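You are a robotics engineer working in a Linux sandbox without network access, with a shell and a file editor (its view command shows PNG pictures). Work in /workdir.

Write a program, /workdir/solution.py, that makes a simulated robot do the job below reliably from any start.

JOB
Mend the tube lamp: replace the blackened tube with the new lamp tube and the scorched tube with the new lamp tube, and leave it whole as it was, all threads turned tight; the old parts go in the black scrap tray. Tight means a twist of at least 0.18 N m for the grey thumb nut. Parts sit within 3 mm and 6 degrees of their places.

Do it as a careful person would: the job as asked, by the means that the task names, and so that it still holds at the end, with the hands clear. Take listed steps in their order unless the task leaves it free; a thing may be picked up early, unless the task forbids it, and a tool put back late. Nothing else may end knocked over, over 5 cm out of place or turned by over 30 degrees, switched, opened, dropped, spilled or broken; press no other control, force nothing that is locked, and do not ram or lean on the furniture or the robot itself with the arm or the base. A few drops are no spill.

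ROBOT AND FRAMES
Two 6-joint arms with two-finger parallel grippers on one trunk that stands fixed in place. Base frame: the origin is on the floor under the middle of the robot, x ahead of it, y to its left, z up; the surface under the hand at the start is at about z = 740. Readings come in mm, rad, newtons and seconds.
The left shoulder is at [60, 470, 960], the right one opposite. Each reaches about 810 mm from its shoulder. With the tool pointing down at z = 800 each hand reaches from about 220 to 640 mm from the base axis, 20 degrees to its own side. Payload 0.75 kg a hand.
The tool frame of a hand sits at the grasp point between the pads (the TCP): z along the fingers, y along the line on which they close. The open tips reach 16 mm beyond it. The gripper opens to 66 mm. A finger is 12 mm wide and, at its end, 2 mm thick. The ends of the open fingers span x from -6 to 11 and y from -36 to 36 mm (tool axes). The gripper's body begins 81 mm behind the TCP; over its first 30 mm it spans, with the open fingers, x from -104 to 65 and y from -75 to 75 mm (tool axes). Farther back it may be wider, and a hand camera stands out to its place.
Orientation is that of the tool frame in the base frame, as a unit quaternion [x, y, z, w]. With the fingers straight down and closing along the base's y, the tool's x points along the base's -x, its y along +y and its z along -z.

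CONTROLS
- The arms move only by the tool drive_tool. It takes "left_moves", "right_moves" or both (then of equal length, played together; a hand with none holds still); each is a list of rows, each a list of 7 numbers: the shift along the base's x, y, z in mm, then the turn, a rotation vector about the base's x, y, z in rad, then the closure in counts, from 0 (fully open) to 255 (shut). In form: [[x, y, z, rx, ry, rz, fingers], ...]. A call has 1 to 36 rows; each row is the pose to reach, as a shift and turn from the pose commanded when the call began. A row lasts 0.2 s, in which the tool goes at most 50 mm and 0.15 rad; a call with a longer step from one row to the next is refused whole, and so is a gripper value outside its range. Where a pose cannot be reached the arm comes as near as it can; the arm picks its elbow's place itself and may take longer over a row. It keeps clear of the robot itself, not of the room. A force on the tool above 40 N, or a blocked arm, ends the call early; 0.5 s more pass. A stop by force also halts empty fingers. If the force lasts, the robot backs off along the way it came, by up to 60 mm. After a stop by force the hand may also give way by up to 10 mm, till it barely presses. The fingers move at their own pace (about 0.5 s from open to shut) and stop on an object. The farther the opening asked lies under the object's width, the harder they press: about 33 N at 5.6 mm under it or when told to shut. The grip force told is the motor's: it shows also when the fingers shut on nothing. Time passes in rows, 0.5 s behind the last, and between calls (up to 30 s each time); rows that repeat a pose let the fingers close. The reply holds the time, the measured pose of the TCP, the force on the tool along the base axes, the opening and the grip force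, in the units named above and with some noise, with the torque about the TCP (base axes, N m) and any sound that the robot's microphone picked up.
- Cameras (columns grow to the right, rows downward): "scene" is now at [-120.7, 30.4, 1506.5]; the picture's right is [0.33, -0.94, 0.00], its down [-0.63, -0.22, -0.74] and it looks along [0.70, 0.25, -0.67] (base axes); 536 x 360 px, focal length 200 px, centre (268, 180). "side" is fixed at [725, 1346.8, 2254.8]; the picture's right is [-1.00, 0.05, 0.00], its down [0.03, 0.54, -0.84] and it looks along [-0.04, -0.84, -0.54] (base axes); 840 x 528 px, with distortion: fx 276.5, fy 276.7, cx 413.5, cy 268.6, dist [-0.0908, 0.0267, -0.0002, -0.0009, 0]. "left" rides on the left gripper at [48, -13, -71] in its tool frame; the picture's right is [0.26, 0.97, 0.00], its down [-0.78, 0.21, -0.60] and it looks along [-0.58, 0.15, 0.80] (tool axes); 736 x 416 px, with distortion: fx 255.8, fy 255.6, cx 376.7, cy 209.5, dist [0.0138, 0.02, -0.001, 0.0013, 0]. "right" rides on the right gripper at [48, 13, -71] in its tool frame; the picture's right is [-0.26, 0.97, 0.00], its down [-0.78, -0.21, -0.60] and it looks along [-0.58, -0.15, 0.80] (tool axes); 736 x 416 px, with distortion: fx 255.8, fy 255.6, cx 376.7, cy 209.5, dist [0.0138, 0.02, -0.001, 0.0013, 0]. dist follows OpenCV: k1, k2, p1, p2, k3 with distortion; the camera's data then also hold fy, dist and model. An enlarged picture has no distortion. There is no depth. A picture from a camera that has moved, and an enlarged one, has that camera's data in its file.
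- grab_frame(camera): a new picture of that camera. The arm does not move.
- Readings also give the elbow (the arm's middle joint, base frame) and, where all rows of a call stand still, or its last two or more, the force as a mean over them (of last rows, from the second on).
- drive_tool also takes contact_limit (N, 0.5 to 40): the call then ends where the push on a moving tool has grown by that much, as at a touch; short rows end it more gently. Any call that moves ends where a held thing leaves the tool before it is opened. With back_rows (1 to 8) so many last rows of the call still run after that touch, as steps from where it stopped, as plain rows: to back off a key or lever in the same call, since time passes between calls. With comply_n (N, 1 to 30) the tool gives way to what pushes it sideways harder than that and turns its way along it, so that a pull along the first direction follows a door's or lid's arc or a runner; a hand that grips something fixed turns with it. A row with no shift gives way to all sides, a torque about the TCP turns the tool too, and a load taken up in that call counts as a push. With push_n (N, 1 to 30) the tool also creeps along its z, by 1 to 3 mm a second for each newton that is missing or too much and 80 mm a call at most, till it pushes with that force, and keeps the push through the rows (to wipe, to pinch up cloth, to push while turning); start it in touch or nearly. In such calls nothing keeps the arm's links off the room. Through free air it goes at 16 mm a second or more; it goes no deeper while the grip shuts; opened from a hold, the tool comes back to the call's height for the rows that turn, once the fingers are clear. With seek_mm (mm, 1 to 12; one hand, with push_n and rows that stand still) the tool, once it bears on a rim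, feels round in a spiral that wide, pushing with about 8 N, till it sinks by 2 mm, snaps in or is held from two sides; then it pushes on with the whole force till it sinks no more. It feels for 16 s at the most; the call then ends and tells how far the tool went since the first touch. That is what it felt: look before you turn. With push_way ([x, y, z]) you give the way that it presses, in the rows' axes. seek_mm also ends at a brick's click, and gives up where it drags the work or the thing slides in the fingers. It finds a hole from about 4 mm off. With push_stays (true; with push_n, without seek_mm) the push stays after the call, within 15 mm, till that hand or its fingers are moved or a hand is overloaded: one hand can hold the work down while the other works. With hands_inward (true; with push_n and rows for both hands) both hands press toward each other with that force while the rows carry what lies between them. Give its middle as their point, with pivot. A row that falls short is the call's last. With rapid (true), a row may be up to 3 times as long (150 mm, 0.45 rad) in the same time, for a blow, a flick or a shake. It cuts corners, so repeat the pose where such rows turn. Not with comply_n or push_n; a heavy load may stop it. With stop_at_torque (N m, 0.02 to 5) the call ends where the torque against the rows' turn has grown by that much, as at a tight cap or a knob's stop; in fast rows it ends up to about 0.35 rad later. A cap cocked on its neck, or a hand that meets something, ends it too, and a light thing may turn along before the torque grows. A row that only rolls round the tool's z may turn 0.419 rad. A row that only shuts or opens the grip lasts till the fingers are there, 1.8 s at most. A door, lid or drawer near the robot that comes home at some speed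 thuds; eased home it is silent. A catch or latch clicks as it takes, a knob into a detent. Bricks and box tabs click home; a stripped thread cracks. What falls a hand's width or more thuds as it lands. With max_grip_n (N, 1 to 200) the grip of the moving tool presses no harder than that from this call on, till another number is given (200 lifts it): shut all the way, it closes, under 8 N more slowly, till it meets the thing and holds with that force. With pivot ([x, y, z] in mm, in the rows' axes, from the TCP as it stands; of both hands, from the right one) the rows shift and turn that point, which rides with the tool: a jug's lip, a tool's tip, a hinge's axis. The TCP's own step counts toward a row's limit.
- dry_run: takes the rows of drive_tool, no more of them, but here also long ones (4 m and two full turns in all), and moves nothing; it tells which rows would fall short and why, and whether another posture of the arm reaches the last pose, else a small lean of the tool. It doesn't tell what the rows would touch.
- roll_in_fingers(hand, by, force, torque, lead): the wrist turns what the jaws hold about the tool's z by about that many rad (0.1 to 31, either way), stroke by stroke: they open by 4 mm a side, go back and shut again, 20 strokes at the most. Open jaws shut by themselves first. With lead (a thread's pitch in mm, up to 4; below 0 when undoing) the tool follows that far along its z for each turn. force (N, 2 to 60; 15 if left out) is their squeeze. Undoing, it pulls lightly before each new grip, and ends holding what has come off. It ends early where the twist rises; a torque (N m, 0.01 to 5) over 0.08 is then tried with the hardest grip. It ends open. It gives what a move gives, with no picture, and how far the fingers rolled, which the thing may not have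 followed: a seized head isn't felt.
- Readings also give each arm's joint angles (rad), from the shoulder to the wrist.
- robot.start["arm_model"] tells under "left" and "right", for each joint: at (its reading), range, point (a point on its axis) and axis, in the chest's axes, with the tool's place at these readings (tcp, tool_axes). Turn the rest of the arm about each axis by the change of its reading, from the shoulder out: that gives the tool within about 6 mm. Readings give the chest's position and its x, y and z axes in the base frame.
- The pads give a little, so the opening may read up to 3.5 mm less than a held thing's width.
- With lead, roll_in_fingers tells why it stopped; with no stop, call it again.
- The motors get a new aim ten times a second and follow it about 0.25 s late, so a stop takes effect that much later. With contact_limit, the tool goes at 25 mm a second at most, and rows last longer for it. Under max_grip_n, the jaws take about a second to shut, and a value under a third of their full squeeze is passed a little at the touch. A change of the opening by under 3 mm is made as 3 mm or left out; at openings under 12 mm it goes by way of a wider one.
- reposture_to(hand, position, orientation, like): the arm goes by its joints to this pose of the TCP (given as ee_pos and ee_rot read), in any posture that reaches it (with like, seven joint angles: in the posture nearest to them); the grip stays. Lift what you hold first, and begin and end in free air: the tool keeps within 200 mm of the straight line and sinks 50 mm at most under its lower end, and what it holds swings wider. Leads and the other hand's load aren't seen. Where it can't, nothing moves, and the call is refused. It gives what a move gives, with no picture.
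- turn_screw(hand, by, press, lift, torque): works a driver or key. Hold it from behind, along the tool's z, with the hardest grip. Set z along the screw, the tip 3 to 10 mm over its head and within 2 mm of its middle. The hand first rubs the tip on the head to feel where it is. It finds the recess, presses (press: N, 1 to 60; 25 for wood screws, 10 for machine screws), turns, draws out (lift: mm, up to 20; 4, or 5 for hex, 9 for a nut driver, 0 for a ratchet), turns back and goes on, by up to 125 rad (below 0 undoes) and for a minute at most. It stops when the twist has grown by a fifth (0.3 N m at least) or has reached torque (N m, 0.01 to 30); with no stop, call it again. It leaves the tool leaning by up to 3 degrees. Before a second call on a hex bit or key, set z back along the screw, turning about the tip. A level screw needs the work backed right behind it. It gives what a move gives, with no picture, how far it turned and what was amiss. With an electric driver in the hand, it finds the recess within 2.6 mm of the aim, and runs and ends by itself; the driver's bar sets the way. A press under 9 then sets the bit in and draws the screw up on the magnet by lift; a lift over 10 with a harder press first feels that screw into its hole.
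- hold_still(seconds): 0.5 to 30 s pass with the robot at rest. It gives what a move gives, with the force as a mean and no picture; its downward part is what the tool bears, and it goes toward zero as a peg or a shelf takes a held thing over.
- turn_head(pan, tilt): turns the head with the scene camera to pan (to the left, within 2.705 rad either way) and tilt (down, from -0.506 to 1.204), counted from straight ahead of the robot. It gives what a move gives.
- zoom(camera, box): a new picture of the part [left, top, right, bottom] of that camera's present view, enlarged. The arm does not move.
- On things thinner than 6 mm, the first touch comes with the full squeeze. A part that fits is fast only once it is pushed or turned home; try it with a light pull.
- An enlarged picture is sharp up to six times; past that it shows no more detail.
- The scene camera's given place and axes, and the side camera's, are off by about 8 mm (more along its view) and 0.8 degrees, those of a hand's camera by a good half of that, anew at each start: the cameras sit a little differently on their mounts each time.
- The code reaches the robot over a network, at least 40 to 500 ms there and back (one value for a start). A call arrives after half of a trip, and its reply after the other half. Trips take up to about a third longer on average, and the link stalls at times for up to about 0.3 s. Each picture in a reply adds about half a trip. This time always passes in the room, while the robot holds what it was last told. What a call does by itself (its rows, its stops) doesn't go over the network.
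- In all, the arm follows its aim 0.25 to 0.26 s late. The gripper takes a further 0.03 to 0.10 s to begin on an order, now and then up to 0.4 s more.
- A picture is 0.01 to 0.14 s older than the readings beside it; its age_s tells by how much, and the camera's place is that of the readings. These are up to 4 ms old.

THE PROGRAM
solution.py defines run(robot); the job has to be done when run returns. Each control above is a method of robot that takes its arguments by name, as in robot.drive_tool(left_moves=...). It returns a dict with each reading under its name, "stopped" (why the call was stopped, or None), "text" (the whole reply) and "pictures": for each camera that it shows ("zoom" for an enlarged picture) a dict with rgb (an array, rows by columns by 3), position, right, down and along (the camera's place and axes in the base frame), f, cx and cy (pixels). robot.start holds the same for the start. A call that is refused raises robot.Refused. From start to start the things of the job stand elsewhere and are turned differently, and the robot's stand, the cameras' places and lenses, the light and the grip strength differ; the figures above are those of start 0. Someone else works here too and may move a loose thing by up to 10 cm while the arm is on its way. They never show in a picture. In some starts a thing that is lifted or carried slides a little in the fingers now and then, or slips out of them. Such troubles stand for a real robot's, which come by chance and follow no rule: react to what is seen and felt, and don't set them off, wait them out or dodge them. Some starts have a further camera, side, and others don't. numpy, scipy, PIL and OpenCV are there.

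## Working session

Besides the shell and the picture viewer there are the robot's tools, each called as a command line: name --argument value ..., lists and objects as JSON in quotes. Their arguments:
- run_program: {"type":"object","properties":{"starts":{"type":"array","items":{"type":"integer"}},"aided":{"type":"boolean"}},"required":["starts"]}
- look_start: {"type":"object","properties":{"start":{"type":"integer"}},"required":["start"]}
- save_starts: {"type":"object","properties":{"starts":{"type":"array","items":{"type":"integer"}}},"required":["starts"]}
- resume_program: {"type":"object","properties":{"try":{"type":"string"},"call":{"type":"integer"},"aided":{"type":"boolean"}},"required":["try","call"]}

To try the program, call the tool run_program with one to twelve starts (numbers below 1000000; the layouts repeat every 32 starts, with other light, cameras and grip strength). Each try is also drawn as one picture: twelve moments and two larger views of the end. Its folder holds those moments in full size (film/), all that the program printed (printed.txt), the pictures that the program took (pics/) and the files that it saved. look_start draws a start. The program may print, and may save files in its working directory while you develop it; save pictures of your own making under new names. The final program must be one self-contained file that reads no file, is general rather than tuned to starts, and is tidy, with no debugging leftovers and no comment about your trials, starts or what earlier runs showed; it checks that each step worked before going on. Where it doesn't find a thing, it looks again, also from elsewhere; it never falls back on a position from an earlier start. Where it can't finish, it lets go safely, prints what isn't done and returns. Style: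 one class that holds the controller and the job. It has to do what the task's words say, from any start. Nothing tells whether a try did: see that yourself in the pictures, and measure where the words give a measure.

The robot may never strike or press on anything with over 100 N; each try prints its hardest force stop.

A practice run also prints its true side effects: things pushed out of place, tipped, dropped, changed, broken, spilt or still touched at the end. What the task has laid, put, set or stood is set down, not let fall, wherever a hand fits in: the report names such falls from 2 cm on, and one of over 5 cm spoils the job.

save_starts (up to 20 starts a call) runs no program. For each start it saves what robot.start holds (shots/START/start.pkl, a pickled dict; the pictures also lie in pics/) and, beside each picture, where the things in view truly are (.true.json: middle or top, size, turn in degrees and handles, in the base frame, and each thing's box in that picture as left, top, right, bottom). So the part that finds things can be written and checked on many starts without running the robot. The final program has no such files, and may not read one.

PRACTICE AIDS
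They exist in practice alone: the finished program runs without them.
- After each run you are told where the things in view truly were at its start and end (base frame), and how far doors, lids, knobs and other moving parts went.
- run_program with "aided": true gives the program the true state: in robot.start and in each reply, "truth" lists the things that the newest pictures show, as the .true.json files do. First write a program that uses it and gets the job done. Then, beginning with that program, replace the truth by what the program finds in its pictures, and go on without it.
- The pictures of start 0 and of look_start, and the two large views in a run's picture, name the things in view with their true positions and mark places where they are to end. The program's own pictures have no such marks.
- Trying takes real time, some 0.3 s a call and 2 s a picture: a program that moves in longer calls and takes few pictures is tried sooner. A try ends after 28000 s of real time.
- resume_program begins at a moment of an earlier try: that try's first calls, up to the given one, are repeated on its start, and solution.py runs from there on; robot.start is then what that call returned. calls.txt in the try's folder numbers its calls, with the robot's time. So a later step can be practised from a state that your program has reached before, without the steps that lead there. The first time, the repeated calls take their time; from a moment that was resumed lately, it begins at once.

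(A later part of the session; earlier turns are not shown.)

View /workdir/v/a.png

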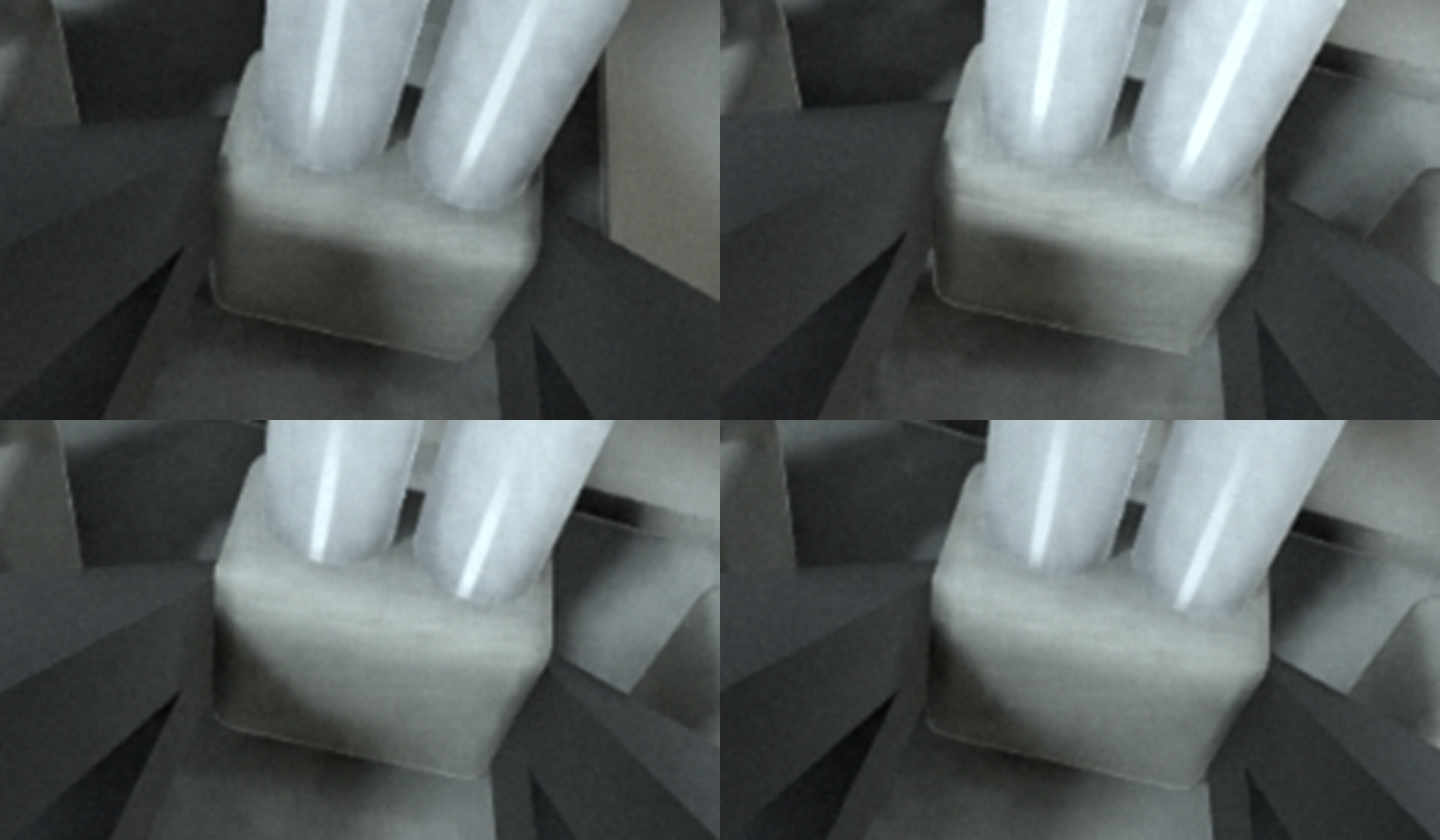

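```bash
cd /workdir && wc -l src/*.py dev/*.py && cat mk.sh
```

```text
   227 src/a_geo.py
   266 src/b_vision.py
   170 src/c_models.py
   315 src/d_ctl.py
   191 src/e_find.py
   110 src/f_plan.py
   458 src/g_job.py
     2 dev/all.py
    71 dev/devlib.py
    15 dev/e1.py
    19 dev/e2.py
    23 dev/e3.py
    41 dev/e4.py
    36 dev/e5.py
    36 dev/e6.py
    30 dev/e7.py
    16 dev/kin_part.py
    61 dev/lib0.py
    19 dev/x1.py
    13 dev/x2.py
    30 dev/x3.py
    16 dev/x4.py
    14 dev/x5.py
    19 dev/x6.py
     7 dev/x7.py
     2 dev/x8.py
    26 dev/x9.py
  2233 total
#!/bin/bash
# usage: mk.sh dev/xN.py [state.pkl] -> solution.py with dev tail
cat src/[a-y]_*.py dev/devlib.py > lib.py; cp lib.py solution.py
if [ -n "$2" ]; then python3 -c "
import base64,zlib,sys; print('STATE=%r'%base64.b64encode(zlib.compress(open('$2','rb').read())))" >> solution.py; fi
cat $1 >> solution.py; python3 -m py_compile solution.py
```

```bash
cd /workdir && cat src/d_ctl.py
```

```text
# ---------------------------------------------------------------- the controller and the job

OPEN = 66.0
CARRY_LEVEL = 935.0
STANDING = (6, 6, 2.5, 0.5, 0.5, 2)
HANDOVER = shift(370, 0, 1080) @ turn(Y, 10) @ turn(X, -90)
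BASE_GRIP = pinch([0, -12, -7], 90, 25)
GLASS_GRIP = turn(Y, 180) @ pinch([0, -65, -6], 90, 20)
NUT_GRIP = pinch([0, 0, 3], 0)
LEANS = (0, 10, -10, 20, -20, 30)
NUDGES = [(0, 0, 0), (0, 0, 0), (1.5, 0, 0), (-1.5, 0, 0), (0, 1.5, 0), (0, -1.5, 0), (3, 0, 0), (-3, 0, 0)]


def make_thing(name, shape, box, pose, **handling):
    """level: the height at which its frame rests. handling: grips, width, squeeze, slip (in the fingers) and so on."""
    return Record(**{"name": name, "shape": shape, "box": box, "pose": pose, "level": pose[2, 3],
                     "mounted": False, "tilts": (0,), "doubt": STANDING, **handling})


def resting(thing):
    return shift(*thing.pose[:2, 3], thing.level) @ turn(Z, yaw_of(thing.pose))


class Mender:
    def __init__(self, robot):
        self.robot = robot
        self.reading = robot.start
        self.left, self.right = self.make_arm("left", -1), self.make_arm("right", 1)
        self.arms = [self.left, self.right]
        self.lamp = self.hood = self.reflector = self.stock = self.scrap = None
        self.loose = []
        self.views = []

    def make_arm(self, name, sign):
        arm = Record(name=name, sign=sign, shoulder=np.array([60.0, -470.0 * sign, 960.0]), opening=OPEN,
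                     thing=None, held=None, synced=False, driven=np.zeros(6, bool),
                     offsets=np.zeros(6), way=np.zeros(6), give=np.zeros(6), bias=np.zeros((2, 6)))
        picture = self.robot.start["pictures"].get(name) or self.robot.grab_frame(camera=name)["pictures"][name]
        camera = shift(*picture["position"])
        camera[:3, :3] = Rotation.from_matrix(np.c_[picture["right"], picture["down"], picture["along"]]).as_matrix()
        arm.camera = inverse(self.read_pose(arm)) @ camera
        arm.command = self.joints(arm)
        return arm

    # ---- readings

    def call(self, control, **arguments):
        self.reading = getattr(self.robot, control)(**arguments)
        return self.reading

    def read_pose(self, arm):
        pose = shift(*self.reading[arm.name + "_ee_pos"])
        pose[:3, :3] = Rotation.from_quat(self.reading[arm.name + "_ee_rot"]).as_matrix()
        return pose

    def joints(self, arm):
        """The joints' readings, made finer with the TCP's."""
        q = np.array(self.reading[arm.name + "_joint angles"])[JOINTS]
        slope = jacobian(arm, q)[:3]
        rest = self.reading[arm.name + "_ee_pos"] - forward(arm, q)[:3, 3]
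        return q + slope.T @ np.linalg.solve(slope @ slope.T + 4e4 * np.eye(3), rest)

    def width(self, arm):
        return self.reading[arm.name + "_gripper_width"]

    def tool(self, arm):
        """The tool's true pose, as far as the joints' offsets are known."""
        return forward(arm, self.joints(arm) + arm.offsets)

    def margin(self, arm, poses):
        """How far the arm stays from its limits (rad, or 100 mm of its reach) at a pose or at each of a stack."""
        q = solve(arm, poses) - arm.offsets
        wrist = np.linalg.norm(poses[..., :3, 3] - WRIST * poses[..., :3, 2] - arm.shoulder, axis=-1)
        return np.minimum(np.minimum(q - JOINT_LOW, JOINT_HIGH - q).min(-1), (REACH - wrist) / 100)

    def lifted_margin(self, arm, poses, lift=50):
        return np.minimum(self.margin(arm, poses), self.margin(arm, shift(z=lift) @ poses))

    # ---- motion

    def lag(self, arm, q, way):
        """How far each joint comes to rest from its command after moving the given way."""
        load = gravity(q)
        sag = [0.0005, 0.001, 0.007, 0, 0.0005, 0] + load * [0, 0.048, 0, 0, 0.015, 0]
        friction = [0.0025, 0.002, 0.004, 0.0025, 0.004, 0.0035] + abs(load) * [0, 0.03, 0.011, 0, 0, 0]
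        return sag - way * friction + np.where(way > 0, arm.bias[1], arm.bias[0])

    def commands(self, arm, path, force=(0, 0, 0)):
        """Joint commands that lead the joints along a path in spite of sag and friction, and end with a push."""
        anchor = self.joints(arm)
        lag = anchor - arm.command + arm.give
        give = jacobian(arm, path[-1])[:3].T @ force / 1000 / STIFFNESS
        arm.driven = np.zeros(6, bool)
        result = []
        for q, share in zip(path, ease(len(path))):
            moved = abs(q - anchor) > 0.0012
            arm.way = np.where(moved, np.sign(q - anchor), arm.way)
            arm.driven |= moved
            lag = np.where(moved, self.lag(arm, q, arm.way), lag)
            anchor = np.where(moved, q, anchor)
            result.append(q - lag + arm.give + share * (give - arm.give))
        arm.give = give
        return result

    def send(self, arm, commands, openings=None, **options):
        openings = [arm.opening] * len(commands) if openings is None else openings
        rows = []
        last = arm.command
        for q, opening in zip(commands, openings):
            step = difference(forward(arm, q), forward(arm, last))
            parts = int(max(norm(step[:3]) / 45, norm(step[3:]) / (0.42 if options.get("rapid") else 0.14))) + 1
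            rows += [(last + (q - last) * (k + 1) / parts, opening) for k in range(parts)]
            last = q
        for first in range(0, len(rows), 36):
            origin, moves, spin = forward(arm, arm.command), [], np.zeros(3)
            for q, opening in rows[first:first + 36]:
                step = difference(forward(arm, q), origin)
                if norm(step[3:]) > 1 and step[3:] @ spin < 0:
                    step[3:] -= 2 * np.pi * unit(step[3:])
                spin = step[3:]
                moves.append([*map(float, step), float(np.clip(255 * (1 - opening / OPEN), 0, 255))])
            stopped = self.call("drive_tool", **{arm.name + "_moves": moves}, **options)["stopped"]
            arm.command, arm.opening = q, opening
            if stopped:
                arm.command = self.joints(arm) - self.lag(arm, self.joints(arm), arm.way)
                arm.give, arm.synced = np.zeros(6), False
            self.check_hold(arm)
            if stopped:
                raise InterruptedError(f"the {arm.name} arm was stopped")

    def check_path(self, arm, path):
        """Raise InterruptedError if a joint path would bring the hand up against the other one."""
        gaps = hand_gaps([forward(arm, q + arm.offsets) for q in path], [self.tool(self.arms[arm is self.left])])
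        if gaps.min() < 35: print("      gap", gaps.min().round())  #D
        if gaps.min() < min(14, gaps[0] - 3):
            raise InterruptedError("the hands are in each other's way")

    def check_hold(self, arm):
        """Raise InterruptedError if what the hand carried has left it."""
        thing = arm.thing
        if thing and self.width(arm) < thing.width - 5:
            thing.pose, arm.thing = self.tool(arm) @ arm.held, None
            raise InterruptedError(f"the {thing.name} slipped out of the fingers")

    def route(self, arm, start, goal, speed, spin):
        """Joint angles along a straight line, with the wrist turning the way that its limits allow."""
        q0, q1 = start + arm.offsets, solve(arm, goal)
        origin = forward(arm, q0)[:3, 3]
        count = int(np.ceil(5 * max(norm(goal[:3, 3] - origin) / speed, abs(q1 - q0)[[0, 3, 5]].max() / spin,
                                    norm(difference(goal, forward(arm, q0))[3:]) / spin))) + 2
        path = []
        for share in ease(count):
            pose = forward(arm, q0 + share * (q1 - q0))
            pose[:3, 3] = origin + share * (goal[:3, 3] - origin)
            path.append(solve(arm, pose) - arm.offsets)
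        return path

    def move(self, arm, *goals, speed=140, spin=0.45, free=True, force=(0, 0, 0), **options):
        path = [self.joints(arm)]
        for goal in goals:
            path += self.route(arm, path[-1], goal, speed, spin)
        self.check_path(arm, path)
        self.send(arm, self.commands(arm, path[1:], force), **options)
        self.note(arm, path[-1], free)  #D
        if free:
            error = np.clip(self.joints(arm) - path[-1], -0.012, 0.012)
            for k, way in enumerate(SIDES):
                arm.bias[k] += 0.15 * error * (arm.driven & (arm.way == way))

    def settle(self, arm, goal, within=0.8, tries=4):
        for _ in range(tries):
            error = difference(goal, self.tool(arm))
            if norm(error[:3]) < within and norm(error[3:]) < 0.012:
                break
            self.move(arm, goal, speed=30)

    def jump(self, arm, goal):
        """Go by the joints through free air; this also makes the command known."""
        q = solve(arm, goal) - arm.offsets
        command = self.commands(arm, [q])[0]
        pose = forward(arm, command)
        self.call("reposture_to", hand=arm.name, position=pose[:3, 3].tolist(),
                  orientation=Rotation.from_matrix(pose[:3, :3]).as_quat().tolist(),
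                  like=np.insert(command, 2, 0).tolist())
        arm.command, arm.synced = command, True
        self.note(arm, q, "jump")  #D
        self.check_hold(arm)

    def travel(self, arm, goal):
        """Go to a goal by way of a level that clears everything on the table."""
        here = self.tool(arm)
        raised = [within_reach(arm, shift(z=max(CARRY_LEVEL - pose[2, 3], 0)) @ pose) for pose in (here, goal)]
        if not arm.synced:
            self.move(arm, raised[0])
            self.jump(arm, self.tool(arm))
        elif norm(goal[:2, 3] - here[:2, 3]) < 25 and norm(difference(goal, here)[3:]) < 0.3:
            raised = []
        self.move(arm, *[pose for pose in raised if pose[2, 3] < CARRY_LEVEL + 1], within_reach(arm, goal))

    def play(self, arm, *parts, **options):
        """One call made of joint paths, of poses to go to slowly and of openings for the fingers."""
        path, openings, opening = [self.joints(arm)], [], arm.opening
        for part in parts:
            if np.isscalar(part):
                part, opening = path[-1:] * 2, part
            elif isinstance(part, np.ndarray):
                part = self.route(arm, path[-1], part, 40, 0.45)
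            path += part
            openings += [opening] * len(part)
        self.send(arm, self.commands(arm, path[1:]), openings, **options)

    def press(self, arm, point, forces):
        """Stay against something and push on it, at a point, with one force after the other."""
        q = self.joints(arm)
        slope, lever = jacobian(arm, q), point - self.tool(arm)[:3, 3]
        gives = (forces @ slope[:3] + np.cross(lever, forces) @ slope[3:]) / 1000 / STIFFNESS
        arm.give, arm.way = gives[-1], np.zeros(6)
        self.send(arm, list(q - self.lag(arm, q, arm.way) + gives))

    def grip(self, arm, opening, force=None):
        options = {} if force is None else {"max_grip_n": force}
        self.send(arm, [arm.command] * 2, [opening] * 2, **options)
        return self.width(arm)

    def park(self, arm):
        self.travel(arm, hand([290, -560 * arm.sign, 1060], 0))

    # ---- seeing

    def look(self, arm, masked=True):
        picture = self.robot.grab_frame(camera=arm.name)["pictures"][arm.name]
        tool = self.tool(arm)
        view = make_view(picture, tool @ arm.camera)
        view.arm, view.q, view.tool, view.width = arm, self.joints(arm), tool, self.width(arm)
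        view.picture = picture  #D
        if masked:
            self.mask_fingers(view)
        return view

    def mask_fingers(self, view):
        for hull in finger_hulls(view.width):
            block(view, apply(view.tool, hull))

    def calibrate_camera(self, arm, views):
        """Find how the camera sits on the hand from the edges of the open fingers."""
        shape = finger_model(views[0].width)
        for view in views:
            view.pose = arm.camera
        starts = [locate(view, shape, np.eye(4), (4, 4, 4, 0.6, 0.6, 0.6), 25).pose for view in views[:3]]
        fit = max((track(views, shape, start, (4, 4, 4, 0.5, 0.5, 0.5), (6, 4, 3)) for start in starts),
                  key=lambda f: f.score)
        arm.camera = inverse(fit.pose) @ arm.camera
        print(arm.name, "camera", arm.camera[:3, 3], fit.share)  #D
        for view in views:
            view.pose = view.tool @ arm.camera
            self.mask_fingers(view)

    def calibrate_joints(self, fixes):
        """Fit the joints' offsets and the lamp's place to sightings of the lamp."""
        def residuals(x):
            lamp, offsets = on_table(*x[12:]), {"left": x[:6], "right": x[6:12]}
            rows = [x[:12] / 0.06]
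            for arm, q, relative in fixes:
                error = difference(lamp @ shift(z=FLANGE), forward(arm, q + offsets[arm.name]) @ relative @ shift(z=FLANGE))
                rows.append(np.r_[error[:3] / 1.5, error[3:] / 0.005])
            return np.concatenate(rows)
        start = np.r_[self.left.offsets, self.right.offsets, self.lamp.pose[:2, 3], yaw_of(self.lamp.pose)]
        x = least_squares(residuals, least_squares(residuals, start, loss="soft_l1").x, loss="cauchy", f_scale=2).x
        self.left.offsets, self.right.offsets, self.lamp.pose = x[:6], x[6:12], on_table(*x[12:])

    def viewpoints(self, arm, target, count, distances, floor):
        """Well spread tool poses from which the camera sees a point from above, clear of the fingers."""
        random = np.random.default_rng(0)
        sight = unit(np.array([-0.3, -0.13 * arm.sign, 0.93]))
        across = unit(np.cross(target - arm.shoulder, Z))
        poses = []
        for lean in (20, 35, 50, 65):
            for _ in range(600):
                pose = (turn(across, random.uniform(-10, lean)) @ turn(np.cross(across, Z), random.uniform(-15, 15))
                        @ hand([0, 0, 0], random.uniform(-160, 160)))
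                line_of_sight = pose[:3, :3] @ sight
                pose[:3, 3] = target - random.uniform(*distances) * line_of_sight - apply(pose, arm.camera[:3, 3])
                if line_of_sight[2] < -0.55 and pose[2, 3] > floor and pose[0, 3] > 200 and self.margin(arm, pose) > 0.08:
                    poses.append(pose)
            if len(poses) > 80:
                break
        if not poses:
            return []
        angles = np.array([solve(arm, pose) for pose in poses]) * [2, 2, 1.5, 1, 1, 0.5]
        chosen = [int(np.linalg.norm(angles - angles.mean(0), axis=1).argmin())]
        while len(chosen) < min(count, len(poses)):
            chosen.append(int(np.linalg.norm(angles[:, None] - angles[chosen], axis=2).min(1).argmax()))
        return [poses[k] for k in sorted(chosen, key=lambda k: angles[k, 5])]

    def aimed(self, arm, target, distance):
        """A tool pose from which the camera sees a point between the fingers, from as high above as it can."""
        sight = unit(np.array([-0.36, -0.13 * arm.sign, 0.92]))
        outward = np.degrees(np.arctan2(*(target - arm.shoulder)[1::-1]))
        for lean in range(-20, 60, 5):
            pose = hand([0, 0, 0], outward, lean)
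            pose[:3, 3] = target - apply(pose, arm.camera[:3, 3] + distance * sight)
            if self.margin(arm, pose) > 0.1:
                return pose
        return None

    def overlook(self, arm, targets):
        poses = [self.aimed(arm, np.array([*target, TABLE + 50]), 460) for target in targets]
        views = []
        for pose in poses:
            if pose is not None and pose[2, 3] > 980:
                self.jump(arm, pose)
                views.append(self.look(arm, masked=False))
        self.park(arm)
        return views
```

```bash
cd /workdir && cat src/g_job.py
```

```text
    # ---- the lamp as a whole

    def drag_lamp(self, goal):
        """Slide the closed lamp over the table by its handle."""
        lamp = self.lamp
        arm, grip = self.choose_grip(self.hood, resting(lamp), goal)
        self.close_in(arm, lamp, grip, 40)
        self.hood.pose = lamp.pose
        self.grasp(arm, self.hood)
        target = shift(z=lamp.pose[2, 3] - goal[2, 3]) @ goal @ grip
        way = unit((target[:3, 3] - self.tool(arm)[:3, 3]) * [1, 1, 0])
        extra = np.zeros(6)
        for _ in range(5):
            self.move(arm, shift(*extra[:3]) @ target @ rotation(-extra[5] * Z), speed=35, spin=0.15, free=False, force=3 * way + 3 * Z)
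            rest = difference(target, self.tool(arm)) * [1, 1, 0, 0, 0, 1]
            self.show(arm, "dragged", target)  #D
            if norm(rest[:3]) < 5 and abs(rest[5]) < 0.03:
                break
            extra += 0.7 * rest
        lamp.pose = self.tool(arm) @ arm.held
        self.let_go(arm, 26)
        self.move(arm, shift(z=60) @ self.tool(arm), speed=60)
        if not self.fix(arm, lamp, 40, (10, 10, 2.5, 0.5, 0.5, 6)):
            self.find(arm, lamp)
        self.park(arm)

    def arrange_bench(self):
        """Bring the lamp to where the arms can work on it, if it isn't there."""
        self.hood = make_thing("hood", hood_model(), HOOD_BOX, self.lamp.pose, width=17.5, squeeze=200,
                               slip=(5, 0.7, 3, 1.5, 3, 1), grips=[pinch([0, 0, 119], h, lean) for h in (0, 180) for lean in LEANS])
        self.home = self.lamp.pose
        for stay in (50, 150, 250, 1e4):
            plan = self.plan_bench(stay)
            print("plan", None if plan.lamp is None else difference(plan.lamp, resting(self.lamp)), plan.hood[:2, 3], plan.gap, plan.spare)  #D
            if plan.lamp is None:
                break
            self.attempt(self.drag_lamp, plan.lamp)
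        self.hood_place = plan.hood

    def put_lamp_home(self):
        for _ in range(3):
            off = difference(self.home @ shift(y=33), resting(self.lamp) @ shift(y=33))
            if norm(off[:2]) < 20 and abs(off[5]) < 0.14:
                break
            self.attempt(self.drag_lamp, self.home)

    def hold_lamp(self, socket, force=20):
        """Press the lamp onto the table with the right hand, so that it stays while a tube is pulled or pushed."""
        arm, lamp = self.right, self.lamp
        self.hover(arm, lamp, inverse(lamp.pose) @ self.aimed(arm, apply(lamp.pose, [80, 0, 88]), 230), 44)
        grip = self.holder_grip(socket)
        if grip is None:
            return self.park(arm)
        self.travel(arm, shift(z=45) @ lamp.pose @ grip)
        self.fix(arm, lamp, 12, (3, 3, 2, 0.4, 0.4, 1))
        self.grip(arm, 0, 200)
        self.move(arm, shift(z=8) @ lamp.pose @ grip, speed=50)
        self.settle(arm, shift(z=8) @ lamp.pose @ grip, 1.2, 2)
        self.move(arm, shift(z=-3) @ lamp.pose @ grip, speed=20, free=False)
        self.move(arm, self.tool(arm), free=False, force=-force * Z)
        self.show(arm, "holding", lamp.pose @ shift(*grip[:3, 3]))  #D
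        if self.tool(arm)[2, 3] < (lamp.pose @ grip)[2, 3] - 12:
            raise InterruptedError("the right hand slid off the lamp")

    def release_lamp(self):
        """Take the left hand out of the way, and then the right one off the lamp."""
        self.park(self.left)
        self.move(self.right, self.tool(self.right), free=False)
        self.move(self.right, shift(z=30) @ self.tool(self.right), speed=60)

    # ---- nuts

    def stud(self, arm, side):
        return facing(arm, self.lamp.pose @ shift(side * STUD_X, 0, FLANGE))

    def plan_strokes(self, side, arm=None):
        """The arm that works on a stud, and the headings between which its wrist can turn there."""
        arm = arm or self.arms[int((np.minimum(self.nut_margins(self.lamp.pose, side), 0.2) + [0.01, 0]).argmax())]
        headings = np.arange(-178, 179, 2.0)
        rolls = solve(arm, np.array([self.stud(arm, side) @ turn(Z, h) @ NUT_GRIP for h in headings]))[:, 5] - arm.offsets[5]
        free = headings[abs(rolls) < JOINT_HIGH[5] - 0.04]
        return Record(arm=arm, side=side, first=free[0], last=free[-1], span=(free[-1] - free[0]) / 360, grip=NUT_GRIP)

    def on_stud(self, plan, heading, height):
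        return self.stud(plan.arm, plan.side) @ shift(z=height) @ turn(Z, heading) @ plan.grip

    def stroke(self, plan, start, end, height, rise=0.0):
        """Joint angles that carry the fingers round the stud."""
        count = int(abs(end - start) / 22) + 3
        shares = np.cumsum(np.minimum(np.minimum(np.arange(1, count + 1), np.arange(count, 0, -1)), 2.5))
        return [solve(plan.arm, self.on_stud(plan, start + s * (end - start), height + s * rise)) - plan.arm.offsets
                for s in shares / shares[-1]]

    def nut_comes_off(self, plan, heading, height):
        """Pull on the nut; if it holds, the lamp's side comes up with it."""
        arm = plan.arm
        self.move(arm, self.on_stud(plan, heading, height + 8), speed=30, free=False)
        view = self.look(arm)
        fit = locate(view, self.lamp.shape, resting(self.lamp), (4, 4, 5, 1.5, 2, 1.5), 15)
        gap = (view.tool @ inverse(plan.grip))[2, 3] - apply(fit.pose, [plan.side * STUD_X, 0, FLANGE])[2] - height
        short = self.on_stud(plan, heading, height + 8)[2, 3] - view.tool[2, 3]
        self.show(arm, f"pulled: gap {gap:.1f} short {short:.1f} share {fit.share:.2f} {fit.support:.0f} {fit.spread[2]:.1f}", self.stud(arm, plan.side))  #D
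        return short < 2

    def undo_nut(self, nut):
        """Turn a nut off its stud; it ends in the fingers."""
        plan = self.plan_strokes(nut.side)
        arm, lamp = plan.arm, self.lamp
        self.close_in(arm, lamp, inverse(lamp.pose) @ self.on_stud(plan, 0, nut.height + 1), 44)
        self.play(arm, self.stroke(plan, 0, plan.first, nut.height + 1), rapid=True)
        while nut.height < 11:
            self.fix(arm, lamp, 12, (2, 2, 1, 0.3, 0.3, 1))
            self.settle(arm, self.on_stud(plan, plan.first, nut.height), 1.2)
            self.play(arm, 0.0, self.stroke(plan, plan.first, plan.last, nut.height, plan.span), rapid=True, max_grip_n=25)
            self.show(arm, f"undone {nut.height + plan.span:.2f}", self.stud(arm, nut.side))  #D
            if abs(self.width(arm) - nut.width) > 3.5:
                raise InterruptedError("the fingers missed the nut")
            nut.height += plan.span
            if nut.height > 4 and self.nut_comes_off(plan, plan.last, nut.height):
                arm.thing, arm.held, nut.mounted = nut, inverse(NUT_GRIP), False
                self.move(arm, self.on_stud(plan, plan.last, 30), speed=40)
                return self.play(arm, self.stroke(plan, plan.last, 0, 30), rapid=True)
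            self.play(arm, self.on_stud(plan, plan.last, nut.height), 44.0,
                      self.stroke(plan, plan.last, plan.first, nut.height), rapid=True)
        raise RuntimeError("a nut doesn't come off")

    def take_nut(self, nut, arm):
        if not self.holder_of(nut):
            self.pick(arm, nut, inverse(nut.pose) @ facing(arm, nut.pose) @ NUT_GRIP)
        arm.held = shift(*arm.held[:3, 3]) @ turn(Y, 180)

    def remove_nut(self, nut):
        if nut.mounted:
            self.undo_nut(nut)
        arm = self.holder_of(nut) or self.plan_strokes(nut.side).arm
        self.take_nut(nut, arm)
        self.put_down(arm, self.nut_place(arm))
        self.loose.append(nut)
        self.park(arm)

    def start_nut(self, nut):
        """Set a nut on its stud and turn it until it holds."""
        plan = self.plan_strokes(nut.side, self.holder_of(nut))
        arm, lamp = plan.arm, self.lamp
        self.take_nut(nut, arm)
        self.hover(arm, lamp, inverse(lamp.pose) @ self.on_stud(plan, 0, 45))
        for nudge in NUDGES:
            self.move(arm, self.on_stud(plan, 0, 18), speed=50)
            self.fix_held(arm)
            self.fix(arm, lamp, 12, (3, 3, 2, 0.4, 0.4, 1))
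            plan.grip = shift(*-(NUT_GRIP @ arm.held)[:3, 3]) @ NUT_GRIP
            self.play(arm, self.stroke(plan, 0, plan.last, 17), rapid=True)
            self.settle(arm, shift(*nudge) @ self.on_stud(plan, plan.last, 14), 0.6)
            self.show(arm, "over stud", self.on_stud(plan, plan.last, 0))  #D
            self.look(arm)  #D
            self.move(arm, shift(*nudge) @ self.on_stud(plan, plan.last, 4), speed=12, free=False)
            self.show(arm, "on stud", self.on_stud(plan, plan.last, 0))  #D
            self.look(arm)  #D
            if self.tool(arm)[2, 3] < self.on_stud(plan, plan.last, 9)[2, 3]:
                self.play(arm, self.stroke(plan, plan.last, plan.first, 4, -plan.span), rapid=True)
                self.show(arm, "started", self.on_stud(plan, plan.first, 0))  #D
                if not self.nut_comes_off(plan, plan.first, 5.5):
                    self.move(arm, self.on_stud(plan, plan.first, 5.5), speed=30, free=False)
                    self.let_go(arm, 20)
                    nut.mounted, nut.height = True, 5.5
                    self.loose = [thing for thing in self.loose if thing is not nut]
                    return
            self.move(arm, shift(z=12) @ self.tool(arm), speed=30)
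        raise InterruptedError("the nut doesn't take the thread")

    def twist(self, arm):
        """The torque, in N m, with which the hand turns a thing clockwise."""
        return self.reading[arm.name + "_torque"][2]

    def tighten_nut(self, nut):
        plan = self.plan_strokes(nut.side)
        arm, lamp = plan.arm, self.lamp
        self.close_in(arm, lamp, inverse(lamp.pose) @ self.on_stud(plan, 0, nut.height + 1), 44)
        heading = 0
        for _ in range(12):
            self.play(arm, 44.0, self.stroke(plan, heading, plan.last, nut.height + 1), rapid=True)
            self.fix(arm, lamp, 12, (2, 2, 1, 0.3, 0.3, 1))
            self.settle(arm, self.on_stud(plan, plan.last, nut.height), 1.2)
            self.grip(arm, 0, 12)
            if abs(self.width(arm) - nut.width) > 3.5:
                raise InterruptedError("the fingers missed the nut")
            self.play(arm, self.stroke(plan, plan.last, plan.first, nut.height, -min(plan.span, nut.height)), rapid=True)
            self.show(arm, f"done up {nut.height - plan.span:.2f}", self.stud(arm, nut.side))  #D
            nut.height, heading = max(nut.height - plan.span, 0), plan.first
            if self.twist(arm) > 0.13:
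                break
        self.play(arm, 44.0, self.stroke(plan, heading, 20, 1), rapid=True)
        self.fix(arm, lamp, 12, (2, 2, 1, 0.3, 0.3, 1))
        self.settle(arm, self.on_stud(plan, 20, 0), 1.0)
        self.grip(arm, 0, 200)
        for heading in np.arange(19, -60, -1.0):
            self.move(arm, self.on_stud(plan, heading, 0), free=False)
            self.show(arm, f"tighten {heading} roll {np.degrees(self.joints(arm)[5]):.1f}", self.stud(arm, nut.side))  #D
            if self.twist(arm) > 0.33:
                break
        else:
            raise InterruptedError("the nut doesn't get tight")
        self.let_go(arm, 20)
        self.move(arm, shift(z=45) @ self.tool(arm), speed=60)
        self.park(arm)

    def refit_nut(self, nut):
        if not nut.mounted:
            self.start_nut(nut)
        self.tighten_nut(nut)

    # ---- hood and reflector

    def remove_plate(self, plate, place, shape_without):
        arm = self.holder_of(plate)
        if not arm:
            arm, grip = self.choose_grip(plate, self.lamp.pose if plate.mounted else plate.pose, place)
            if plate.mounted:
                self.close_in(arm, self.lamp, grip, plate.width + 22)
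                plate.pose = self.lamp.pose
                self.grasp(arm, plate)
                plate.mounted, self.lamp.shape = False, shape_without
                self.move(arm, shift(z=24) @ self.tool(arm), shift(z=60) @ self.tool(arm), speed=25, free=False)
                self.fix_held(arm)
            else:
                self.pick(arm, plate, grip)
        self.put_down(arm, place)
        self.loose.append(plate)
        self.park(arm)

    def refit_plate(self, plate, lead_in, shape_with):
        """lead_in: the places, from the seat, by way of which the plate goes down."""
        lamp, arm = self.lamp, self.holder_of(plate)
        if not arm:
            arm, grip = self.choose_grip(plate, plate.pose, lamp.pose)
            self.hover(arm, lamp, shift(z=45) @ grip, plate.width + 22)
            self.pick(arm, plate, grip)
        self.travel(arm, lamp.pose @ shift(*lead_in[0]) @ inverse(arm.held))
        for nudge in NUDGES:
            self.fix_held(arm)
            self.fix(arm, lamp, 10, (2, 2, 0.5, 0.2, 0.2, 0.7))
            seat = shift(*lamp.pose[:3, :3] @ nudge) @ levelled(lamp.pose @ shift(z=FLANGE)) @ shift(z=-FLANGE)
            for step in lead_in[1:]:
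                self.move(arm, seat @ shift(*step) @ inverse(arm.held), speed=25, free=False)
                self.settle(arm, seat @ shift(*step) @ inverse(arm.held), 0.8, 2)
                self.show(arm, f"lead {step} {(inverse(seat) @ self.tool(arm) @ arm.held @ shift(z=FLANGE))[:3, 3] - FLANGE * Z}", seat)  #D
            self.move(arm, seat @ shift(z=-3) @ inverse(arm.held), speed=12, free=False)
            self.show(arm, f"seat {(inverse(seat) @ self.tool(arm) @ arm.held @ shift(z=FLANGE))[:3, 3] - FLANGE * Z}", seat)  #D
            if self.tool(arm)[2, 3] < (seat @ inverse(arm.held))[2, 3] + 2:
                break
            self.move(arm, seat @ shift(*lead_in[1]) @ inverse(arm.held), speed=25)
        else:
            raise InterruptedError(f"the {plate.name} doesn't go down")
        self.let_go(arm)
        self.move(arm, shift(z=60) @ self.tool(arm), speed=60)
        view = self.look(arm)
        frame, part = (locate(view, shape, resting(lamp), (4, 4, 3, 1, 1.5, 1.5), 12) for shape in (shape_with, plate.shape))
        print("   sits", difference(part.pose @ shift(z=90), frame.pose @ shift(z=90)), frame.share, part.share)  #D
        plate.mounted, lamp.shape = True, shape_with
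        self.loose = [thing for thing in self.loose if thing is not plate]
        self.park(arm)

    # ---- tubes

    def make_tube(self, name, pose):
        return make_thing(name, tube_model(), TUBE_BOX, pose, width=30.8, squeeze=200, slip=(0.7, 4, 4, 4, 1, 1), mounted=False)

    def spent_sockets(self):
        """The sockets of the blackened and of the scorched tube, told by the colour of the glass near the base."""
        arm, lamp, colours = self.left, self.lamp, {}
        for x in (-40, 40, 0):
            self.hover(arm, lamp, pinch([x, 30, 170], 90, 15), OPEN)
            view = self.look(arm)
            for k, socket in enumerate(SOCKETS):
                points = [[s * 7.2, y, 4] for s in SIDES for y in range(-53, -29, 3)]
                colours.setdefault(k, []).extend(sample(view, apply(lamp.pose @ socket, points)))
            if min(map(len, colours.values())) > 10:
                shades = np.array([np.percentile(colours[k], 35, axis=0) for k in range(4)])
                order = np.argsort(shades.mean(1))
                print("shades", shades.ravel())  #D
                if shades[order[1]].mean() < 0.8 * shades[order[2]].mean():
                    self.park(arm)
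                    return sorted(order[:2], key=lambda k: tint(shades[k]).sum())
        raise RuntimeError("the spent tubes can't be told from the sound ones")

    def tube_offset(self, socket):
        """Where the tube in the left hand is from its seat, after a fresh look at both."""
        arm = self.left
        self.fix_held(arm)
        self.fix(arm, self.lamp, 15, (4, 4, 2, 0.5, 0.5, 1.5))
        return (inverse(self.lamp.pose @ SOCKETS[socket]) @ self.tool(arm) @ arm.held)[:3, 3]

    def at_socket(self, socket, *offset):
        return self.lamp.pose @ SOCKETS[socket] @ shift(*offset) @ inverse(self.left.held)

    def pull_tube(self, tube, socket):
        arm, lamp = self.left, self.lamp
        self.hold_lamp(socket)
        if not arm.thing:
            self.close_in(arm, lamp, SOCKETS[socket] @ BASE_GRIP, 44)
            tube.pose = lamp.pose @ SOCKETS[socket]
            self.grasp(arm, tube)
        self.filled.discard(socket)
        lamp.shape = open_lamp(self.filled)
        self.move(arm, shift(*-18 * lamp.pose[:3, 1]) @ self.tool(arm), speed=10, free=False)
        offset = self.tube_offset(socket)
        self.show(arm, f"pulled {offset}", lamp.pose)  #D
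        if offset[1] > -13:
            raise InterruptedError(f"the {tube.name} is still in its socket")
        tube.mounted = False
        self.settle(arm, self.at_socket(socket, 0, -18, 0), 1.5)
        self.move(arm, self.at_socket(socket, 0, -18, 30), self.at_socket(socket, 0, -18, 70), speed=40)
        self.release_lamp()

    def hand_over(self, tube):
        """The right hand takes the tube by its glass, from the side away from the left hand."""
        giver, taker = self.left, self.right
        self.travel(taker, HANDOVER @ GLASS_GRIP @ shift(z=-150))
        self.grip(taker, 56)
        self.travel(giver, HANDOVER @ inverse(giver.held))
        self.fix_held(giver)
        tube.pose = self.tool(giver) @ giver.held
        for back, reach in ((90, 70), (35, 25)):
            self.move(taker, tube.pose @ GLASS_GRIP @ shift(z=-back), speed=60)
            view = self.look(taker)
            fit = locate(view, tube.shape, tube.pose, np.array((10, 10, 10, 3, 3, 3)) * back / 90, reach)
            self.debug("offered", view, tube.shape, fit, tube.pose)  #D
            if fit.share < 0.5:
                raise InterruptedError(f"the right hand doesn't see the {tube.name}")
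            tube.pose = fit.pose
        self.move(taker, tube.pose @ GLASS_GRIP, speed=30)
        self.settle(taker, tube.pose @ GLASS_GRIP, 1.2, 2)
        self.show(taker, "at glass", tube.pose @ GLASS_GRIP)  #D
        if abs(self.grip(taker, 0, 15) - 25.5) > 3.5:
            raise InterruptedError(f"the right hand missed the {tube.name}")
        taker.thing, taker.held, giver.thing, tube.width = tube, inverse(self.tool(taker)) @ tube.pose, None, self.width(taker)
        self.grip(giver, 50)
        self.move(giver, self.tool(giver) @ shift(z=-70), speed=60)
        self.park(giver)

    def discard_tube(self, tube, socket, lane):
        if tube.mounted:
            self.pull_tube(tube, socket)
        if not self.holder_of(tube):
            self.pick(self.left, tube, BASE_GRIP)
        if self.left.thing:
            self.hand_over(tube)
        arm = self.right
        self.fix_held(arm)
        lies = [shift(24 * lane, 0, 14) @ turn(Z, yaw) @ shift(y=63) @ turn(Y, 180) for yaw in (0, 180)]
        lie = max(lies, key=lambda lie: self.margin(arm, self.scrap.pose @ lie @ inverse(arm.held)))
        for height in (150, 70):
            self.hover(arm, self.scrap, shift(z=height) @ lie @ inverse(arm.held))
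        self.put_down(arm, self.scrap.pose @ lie, 9)
        self.park(arm)

    def push_tube_home(self, socket):
        arm = self.left
        for force in (6, 10, 14, 18, 22):
            self.move(arm, self.at_socket(socket, 0, 0, 0), speed=15, free=False, force=force * self.lamp.pose[:3, 1])
            self.show(arm, f"push {force} {(inverse(self.lamp.pose @ SOCKETS[socket]) @ self.tool(arm) @ arm.held)[:3, 3]}", self.lamp.pose)  #D
            if force > 6 and (inverse(self.lamp.pose @ SOCKETS[socket]) @ self.tool(arm) @ arm.held)[1, 3] > -2:
                self.move(arm, self.tool(arm), free=False)
                offset = self.tube_offset(socket)
                print("      seen at", offset)  #D
                if offset[1] > -1.7:
                    return
        raise InterruptedError("the new tube doesn't go home")

    def fit_tube(self, tube, socket):
        arm, lamp = self.left, self.lamp
        if not arm.thing:
            self.pick(arm, tube, BASE_GRIP)
            self.move(arm, within_reach(arm, shift(z=100) @ self.tool(arm)))
        self.hold_lamp(socket)
        self.hover(arm, lamp, SOCKETS[socket] @ shift(0, -18, 70) @ inverse(arm.held))
        self.move(arm, self.at_socket(socket, 0, -18, 32), speed=50)
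        self.tube_offset(socket)
        self.settle(arm, self.at_socket(socket, 0, -18, 30), 1.2, 2)
        for x, z, _ in NUDGES:
            self.move(arm, self.at_socket(socket, x, -18, z), speed=25)
            self.tube_offset(socket)
            self.settle(arm, self.at_socket(socket, x, -16, z), 0.6)
            self.move(arm, self.at_socket(socket, x, -8, z), speed=10, free=False)
            offset = self.tube_offset(socket)
            self.show(arm, f"entered {offset}", lamp.pose)  #D
            if offset[1] > -10.8:
                break
        else:
            raise InterruptedError("the new tube doesn't enter its socket")
        self.push_tube_home(socket)
        self.let_go(arm, 13)
        tube.mounted = True
        self.loose = [thing for thing in self.loose if thing is not tube]
        self.filled.add(socket)
        lamp.shape = open_lamp(self.filled)
        self.move(arm, shift(z=60) @ self.tool(arm), speed=50)
        self.release_lamp()

    # ---- the job

    def holder_of(self, thing):
        return next((arm for arm in self.arms if arm.thing is thing), None)

    def stand_back(self):
        """Take the hands off the work; they keep what they carry."""
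        for arm in self.arms:
            if not arm.thing or arm.thing.mounted:
                self.let_go(arm)
            self.move(arm, within_reach(arm, shift(z=max(900 - self.tool(arm)[2, 3], 5)) @ self.tool(arm)), speed=50, free=False)
            if not arm.thing or not hasattr(arm.thing, "grips"):
                self.park(arm)

    def attempt(self, step, *arguments):
        """Do a step; after a mishap, stand back and try again."""
        for count in range(5):
            try:
                if count:
                    self.stand_back()
                return step(*arguments)
            except InterruptedError as mishap:
                print("Trying again:", mishap)
        raise RuntimeError("a step failed five times")

    def open_up(self):
        self.nuts = [make_thing("nut", nut_model(), NUT_BOX, self.lamp.pose, width=24.4, squeeze=25, slip=(2, 1, 2, 1, 1, 0.1),
                                side=side, height=0.0, mounted=True) for side in SIDES]
        self.reflector = make_thing("reflector", reflector_model(), REFLECTOR_BOX, self.lamp.pose, width=7.2, squeeze=200,
                                    slip=(5, 0.7, 3, 1.5, 3, 1), grips=[shift(z=-30) @ grip for grip in self.hood.grips], mounted=True,
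                                    tilts=(0, -5, 5), doubt=(6, 6, 3, 2.5, 1, 2))
        self.hood.mounted = True
        self.filled = set(range(4))
        for nut in self.nuts:
            self.attempt(self.remove_nut, nut)
        self.checkpoint("nuts")  #D
        self.attempt(self.remove_plate, self.hood, self.hood_place, open_lamp(reflector=True))
        self.attempt(self.remove_plate, self.reflector, resting(self.hood) @ shift(z=51), open_lamp(self.filled))

    def change_tubes(self):
        spares = [self.make_tube("new tube", self.stock.pose @ slot) for slot in SLOTS]
        self.loose += spares
        sockets = self.attempt(self.spent_sockets)
        for name, socket, spare, lane in zip(("blackened tube", "scorched tube"), sockets, spares, SIDES):
            old = self.make_tube(name, self.lamp.pose @ SOCKETS[socket])
            old.mounted = True
            self.attempt(self.discard_tube, old, socket, lane)
            self.attempt(self.fit_tube, spare, socket)
            self.checkpoint(name[:5])  #D
        for arm in self.arms:
            self.park(arm)

    def close_up(self):
        self.attempt(self.refit_plate, self.reflector, [(0, 5, 50), (0, 5, 12), (0, 0, 8)], open_lamp(reflector=True))
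        self.attempt(self.refit_plate, self.hood, [(0, -2, 45), (0, -2, 25), (0, -2, 16), (0, 0, 15)], closed_lamp())
        self.checkpoint("hood")  #D
        for nut in self.nuts:
            self.attempt(self.refit_nut, nut)
```

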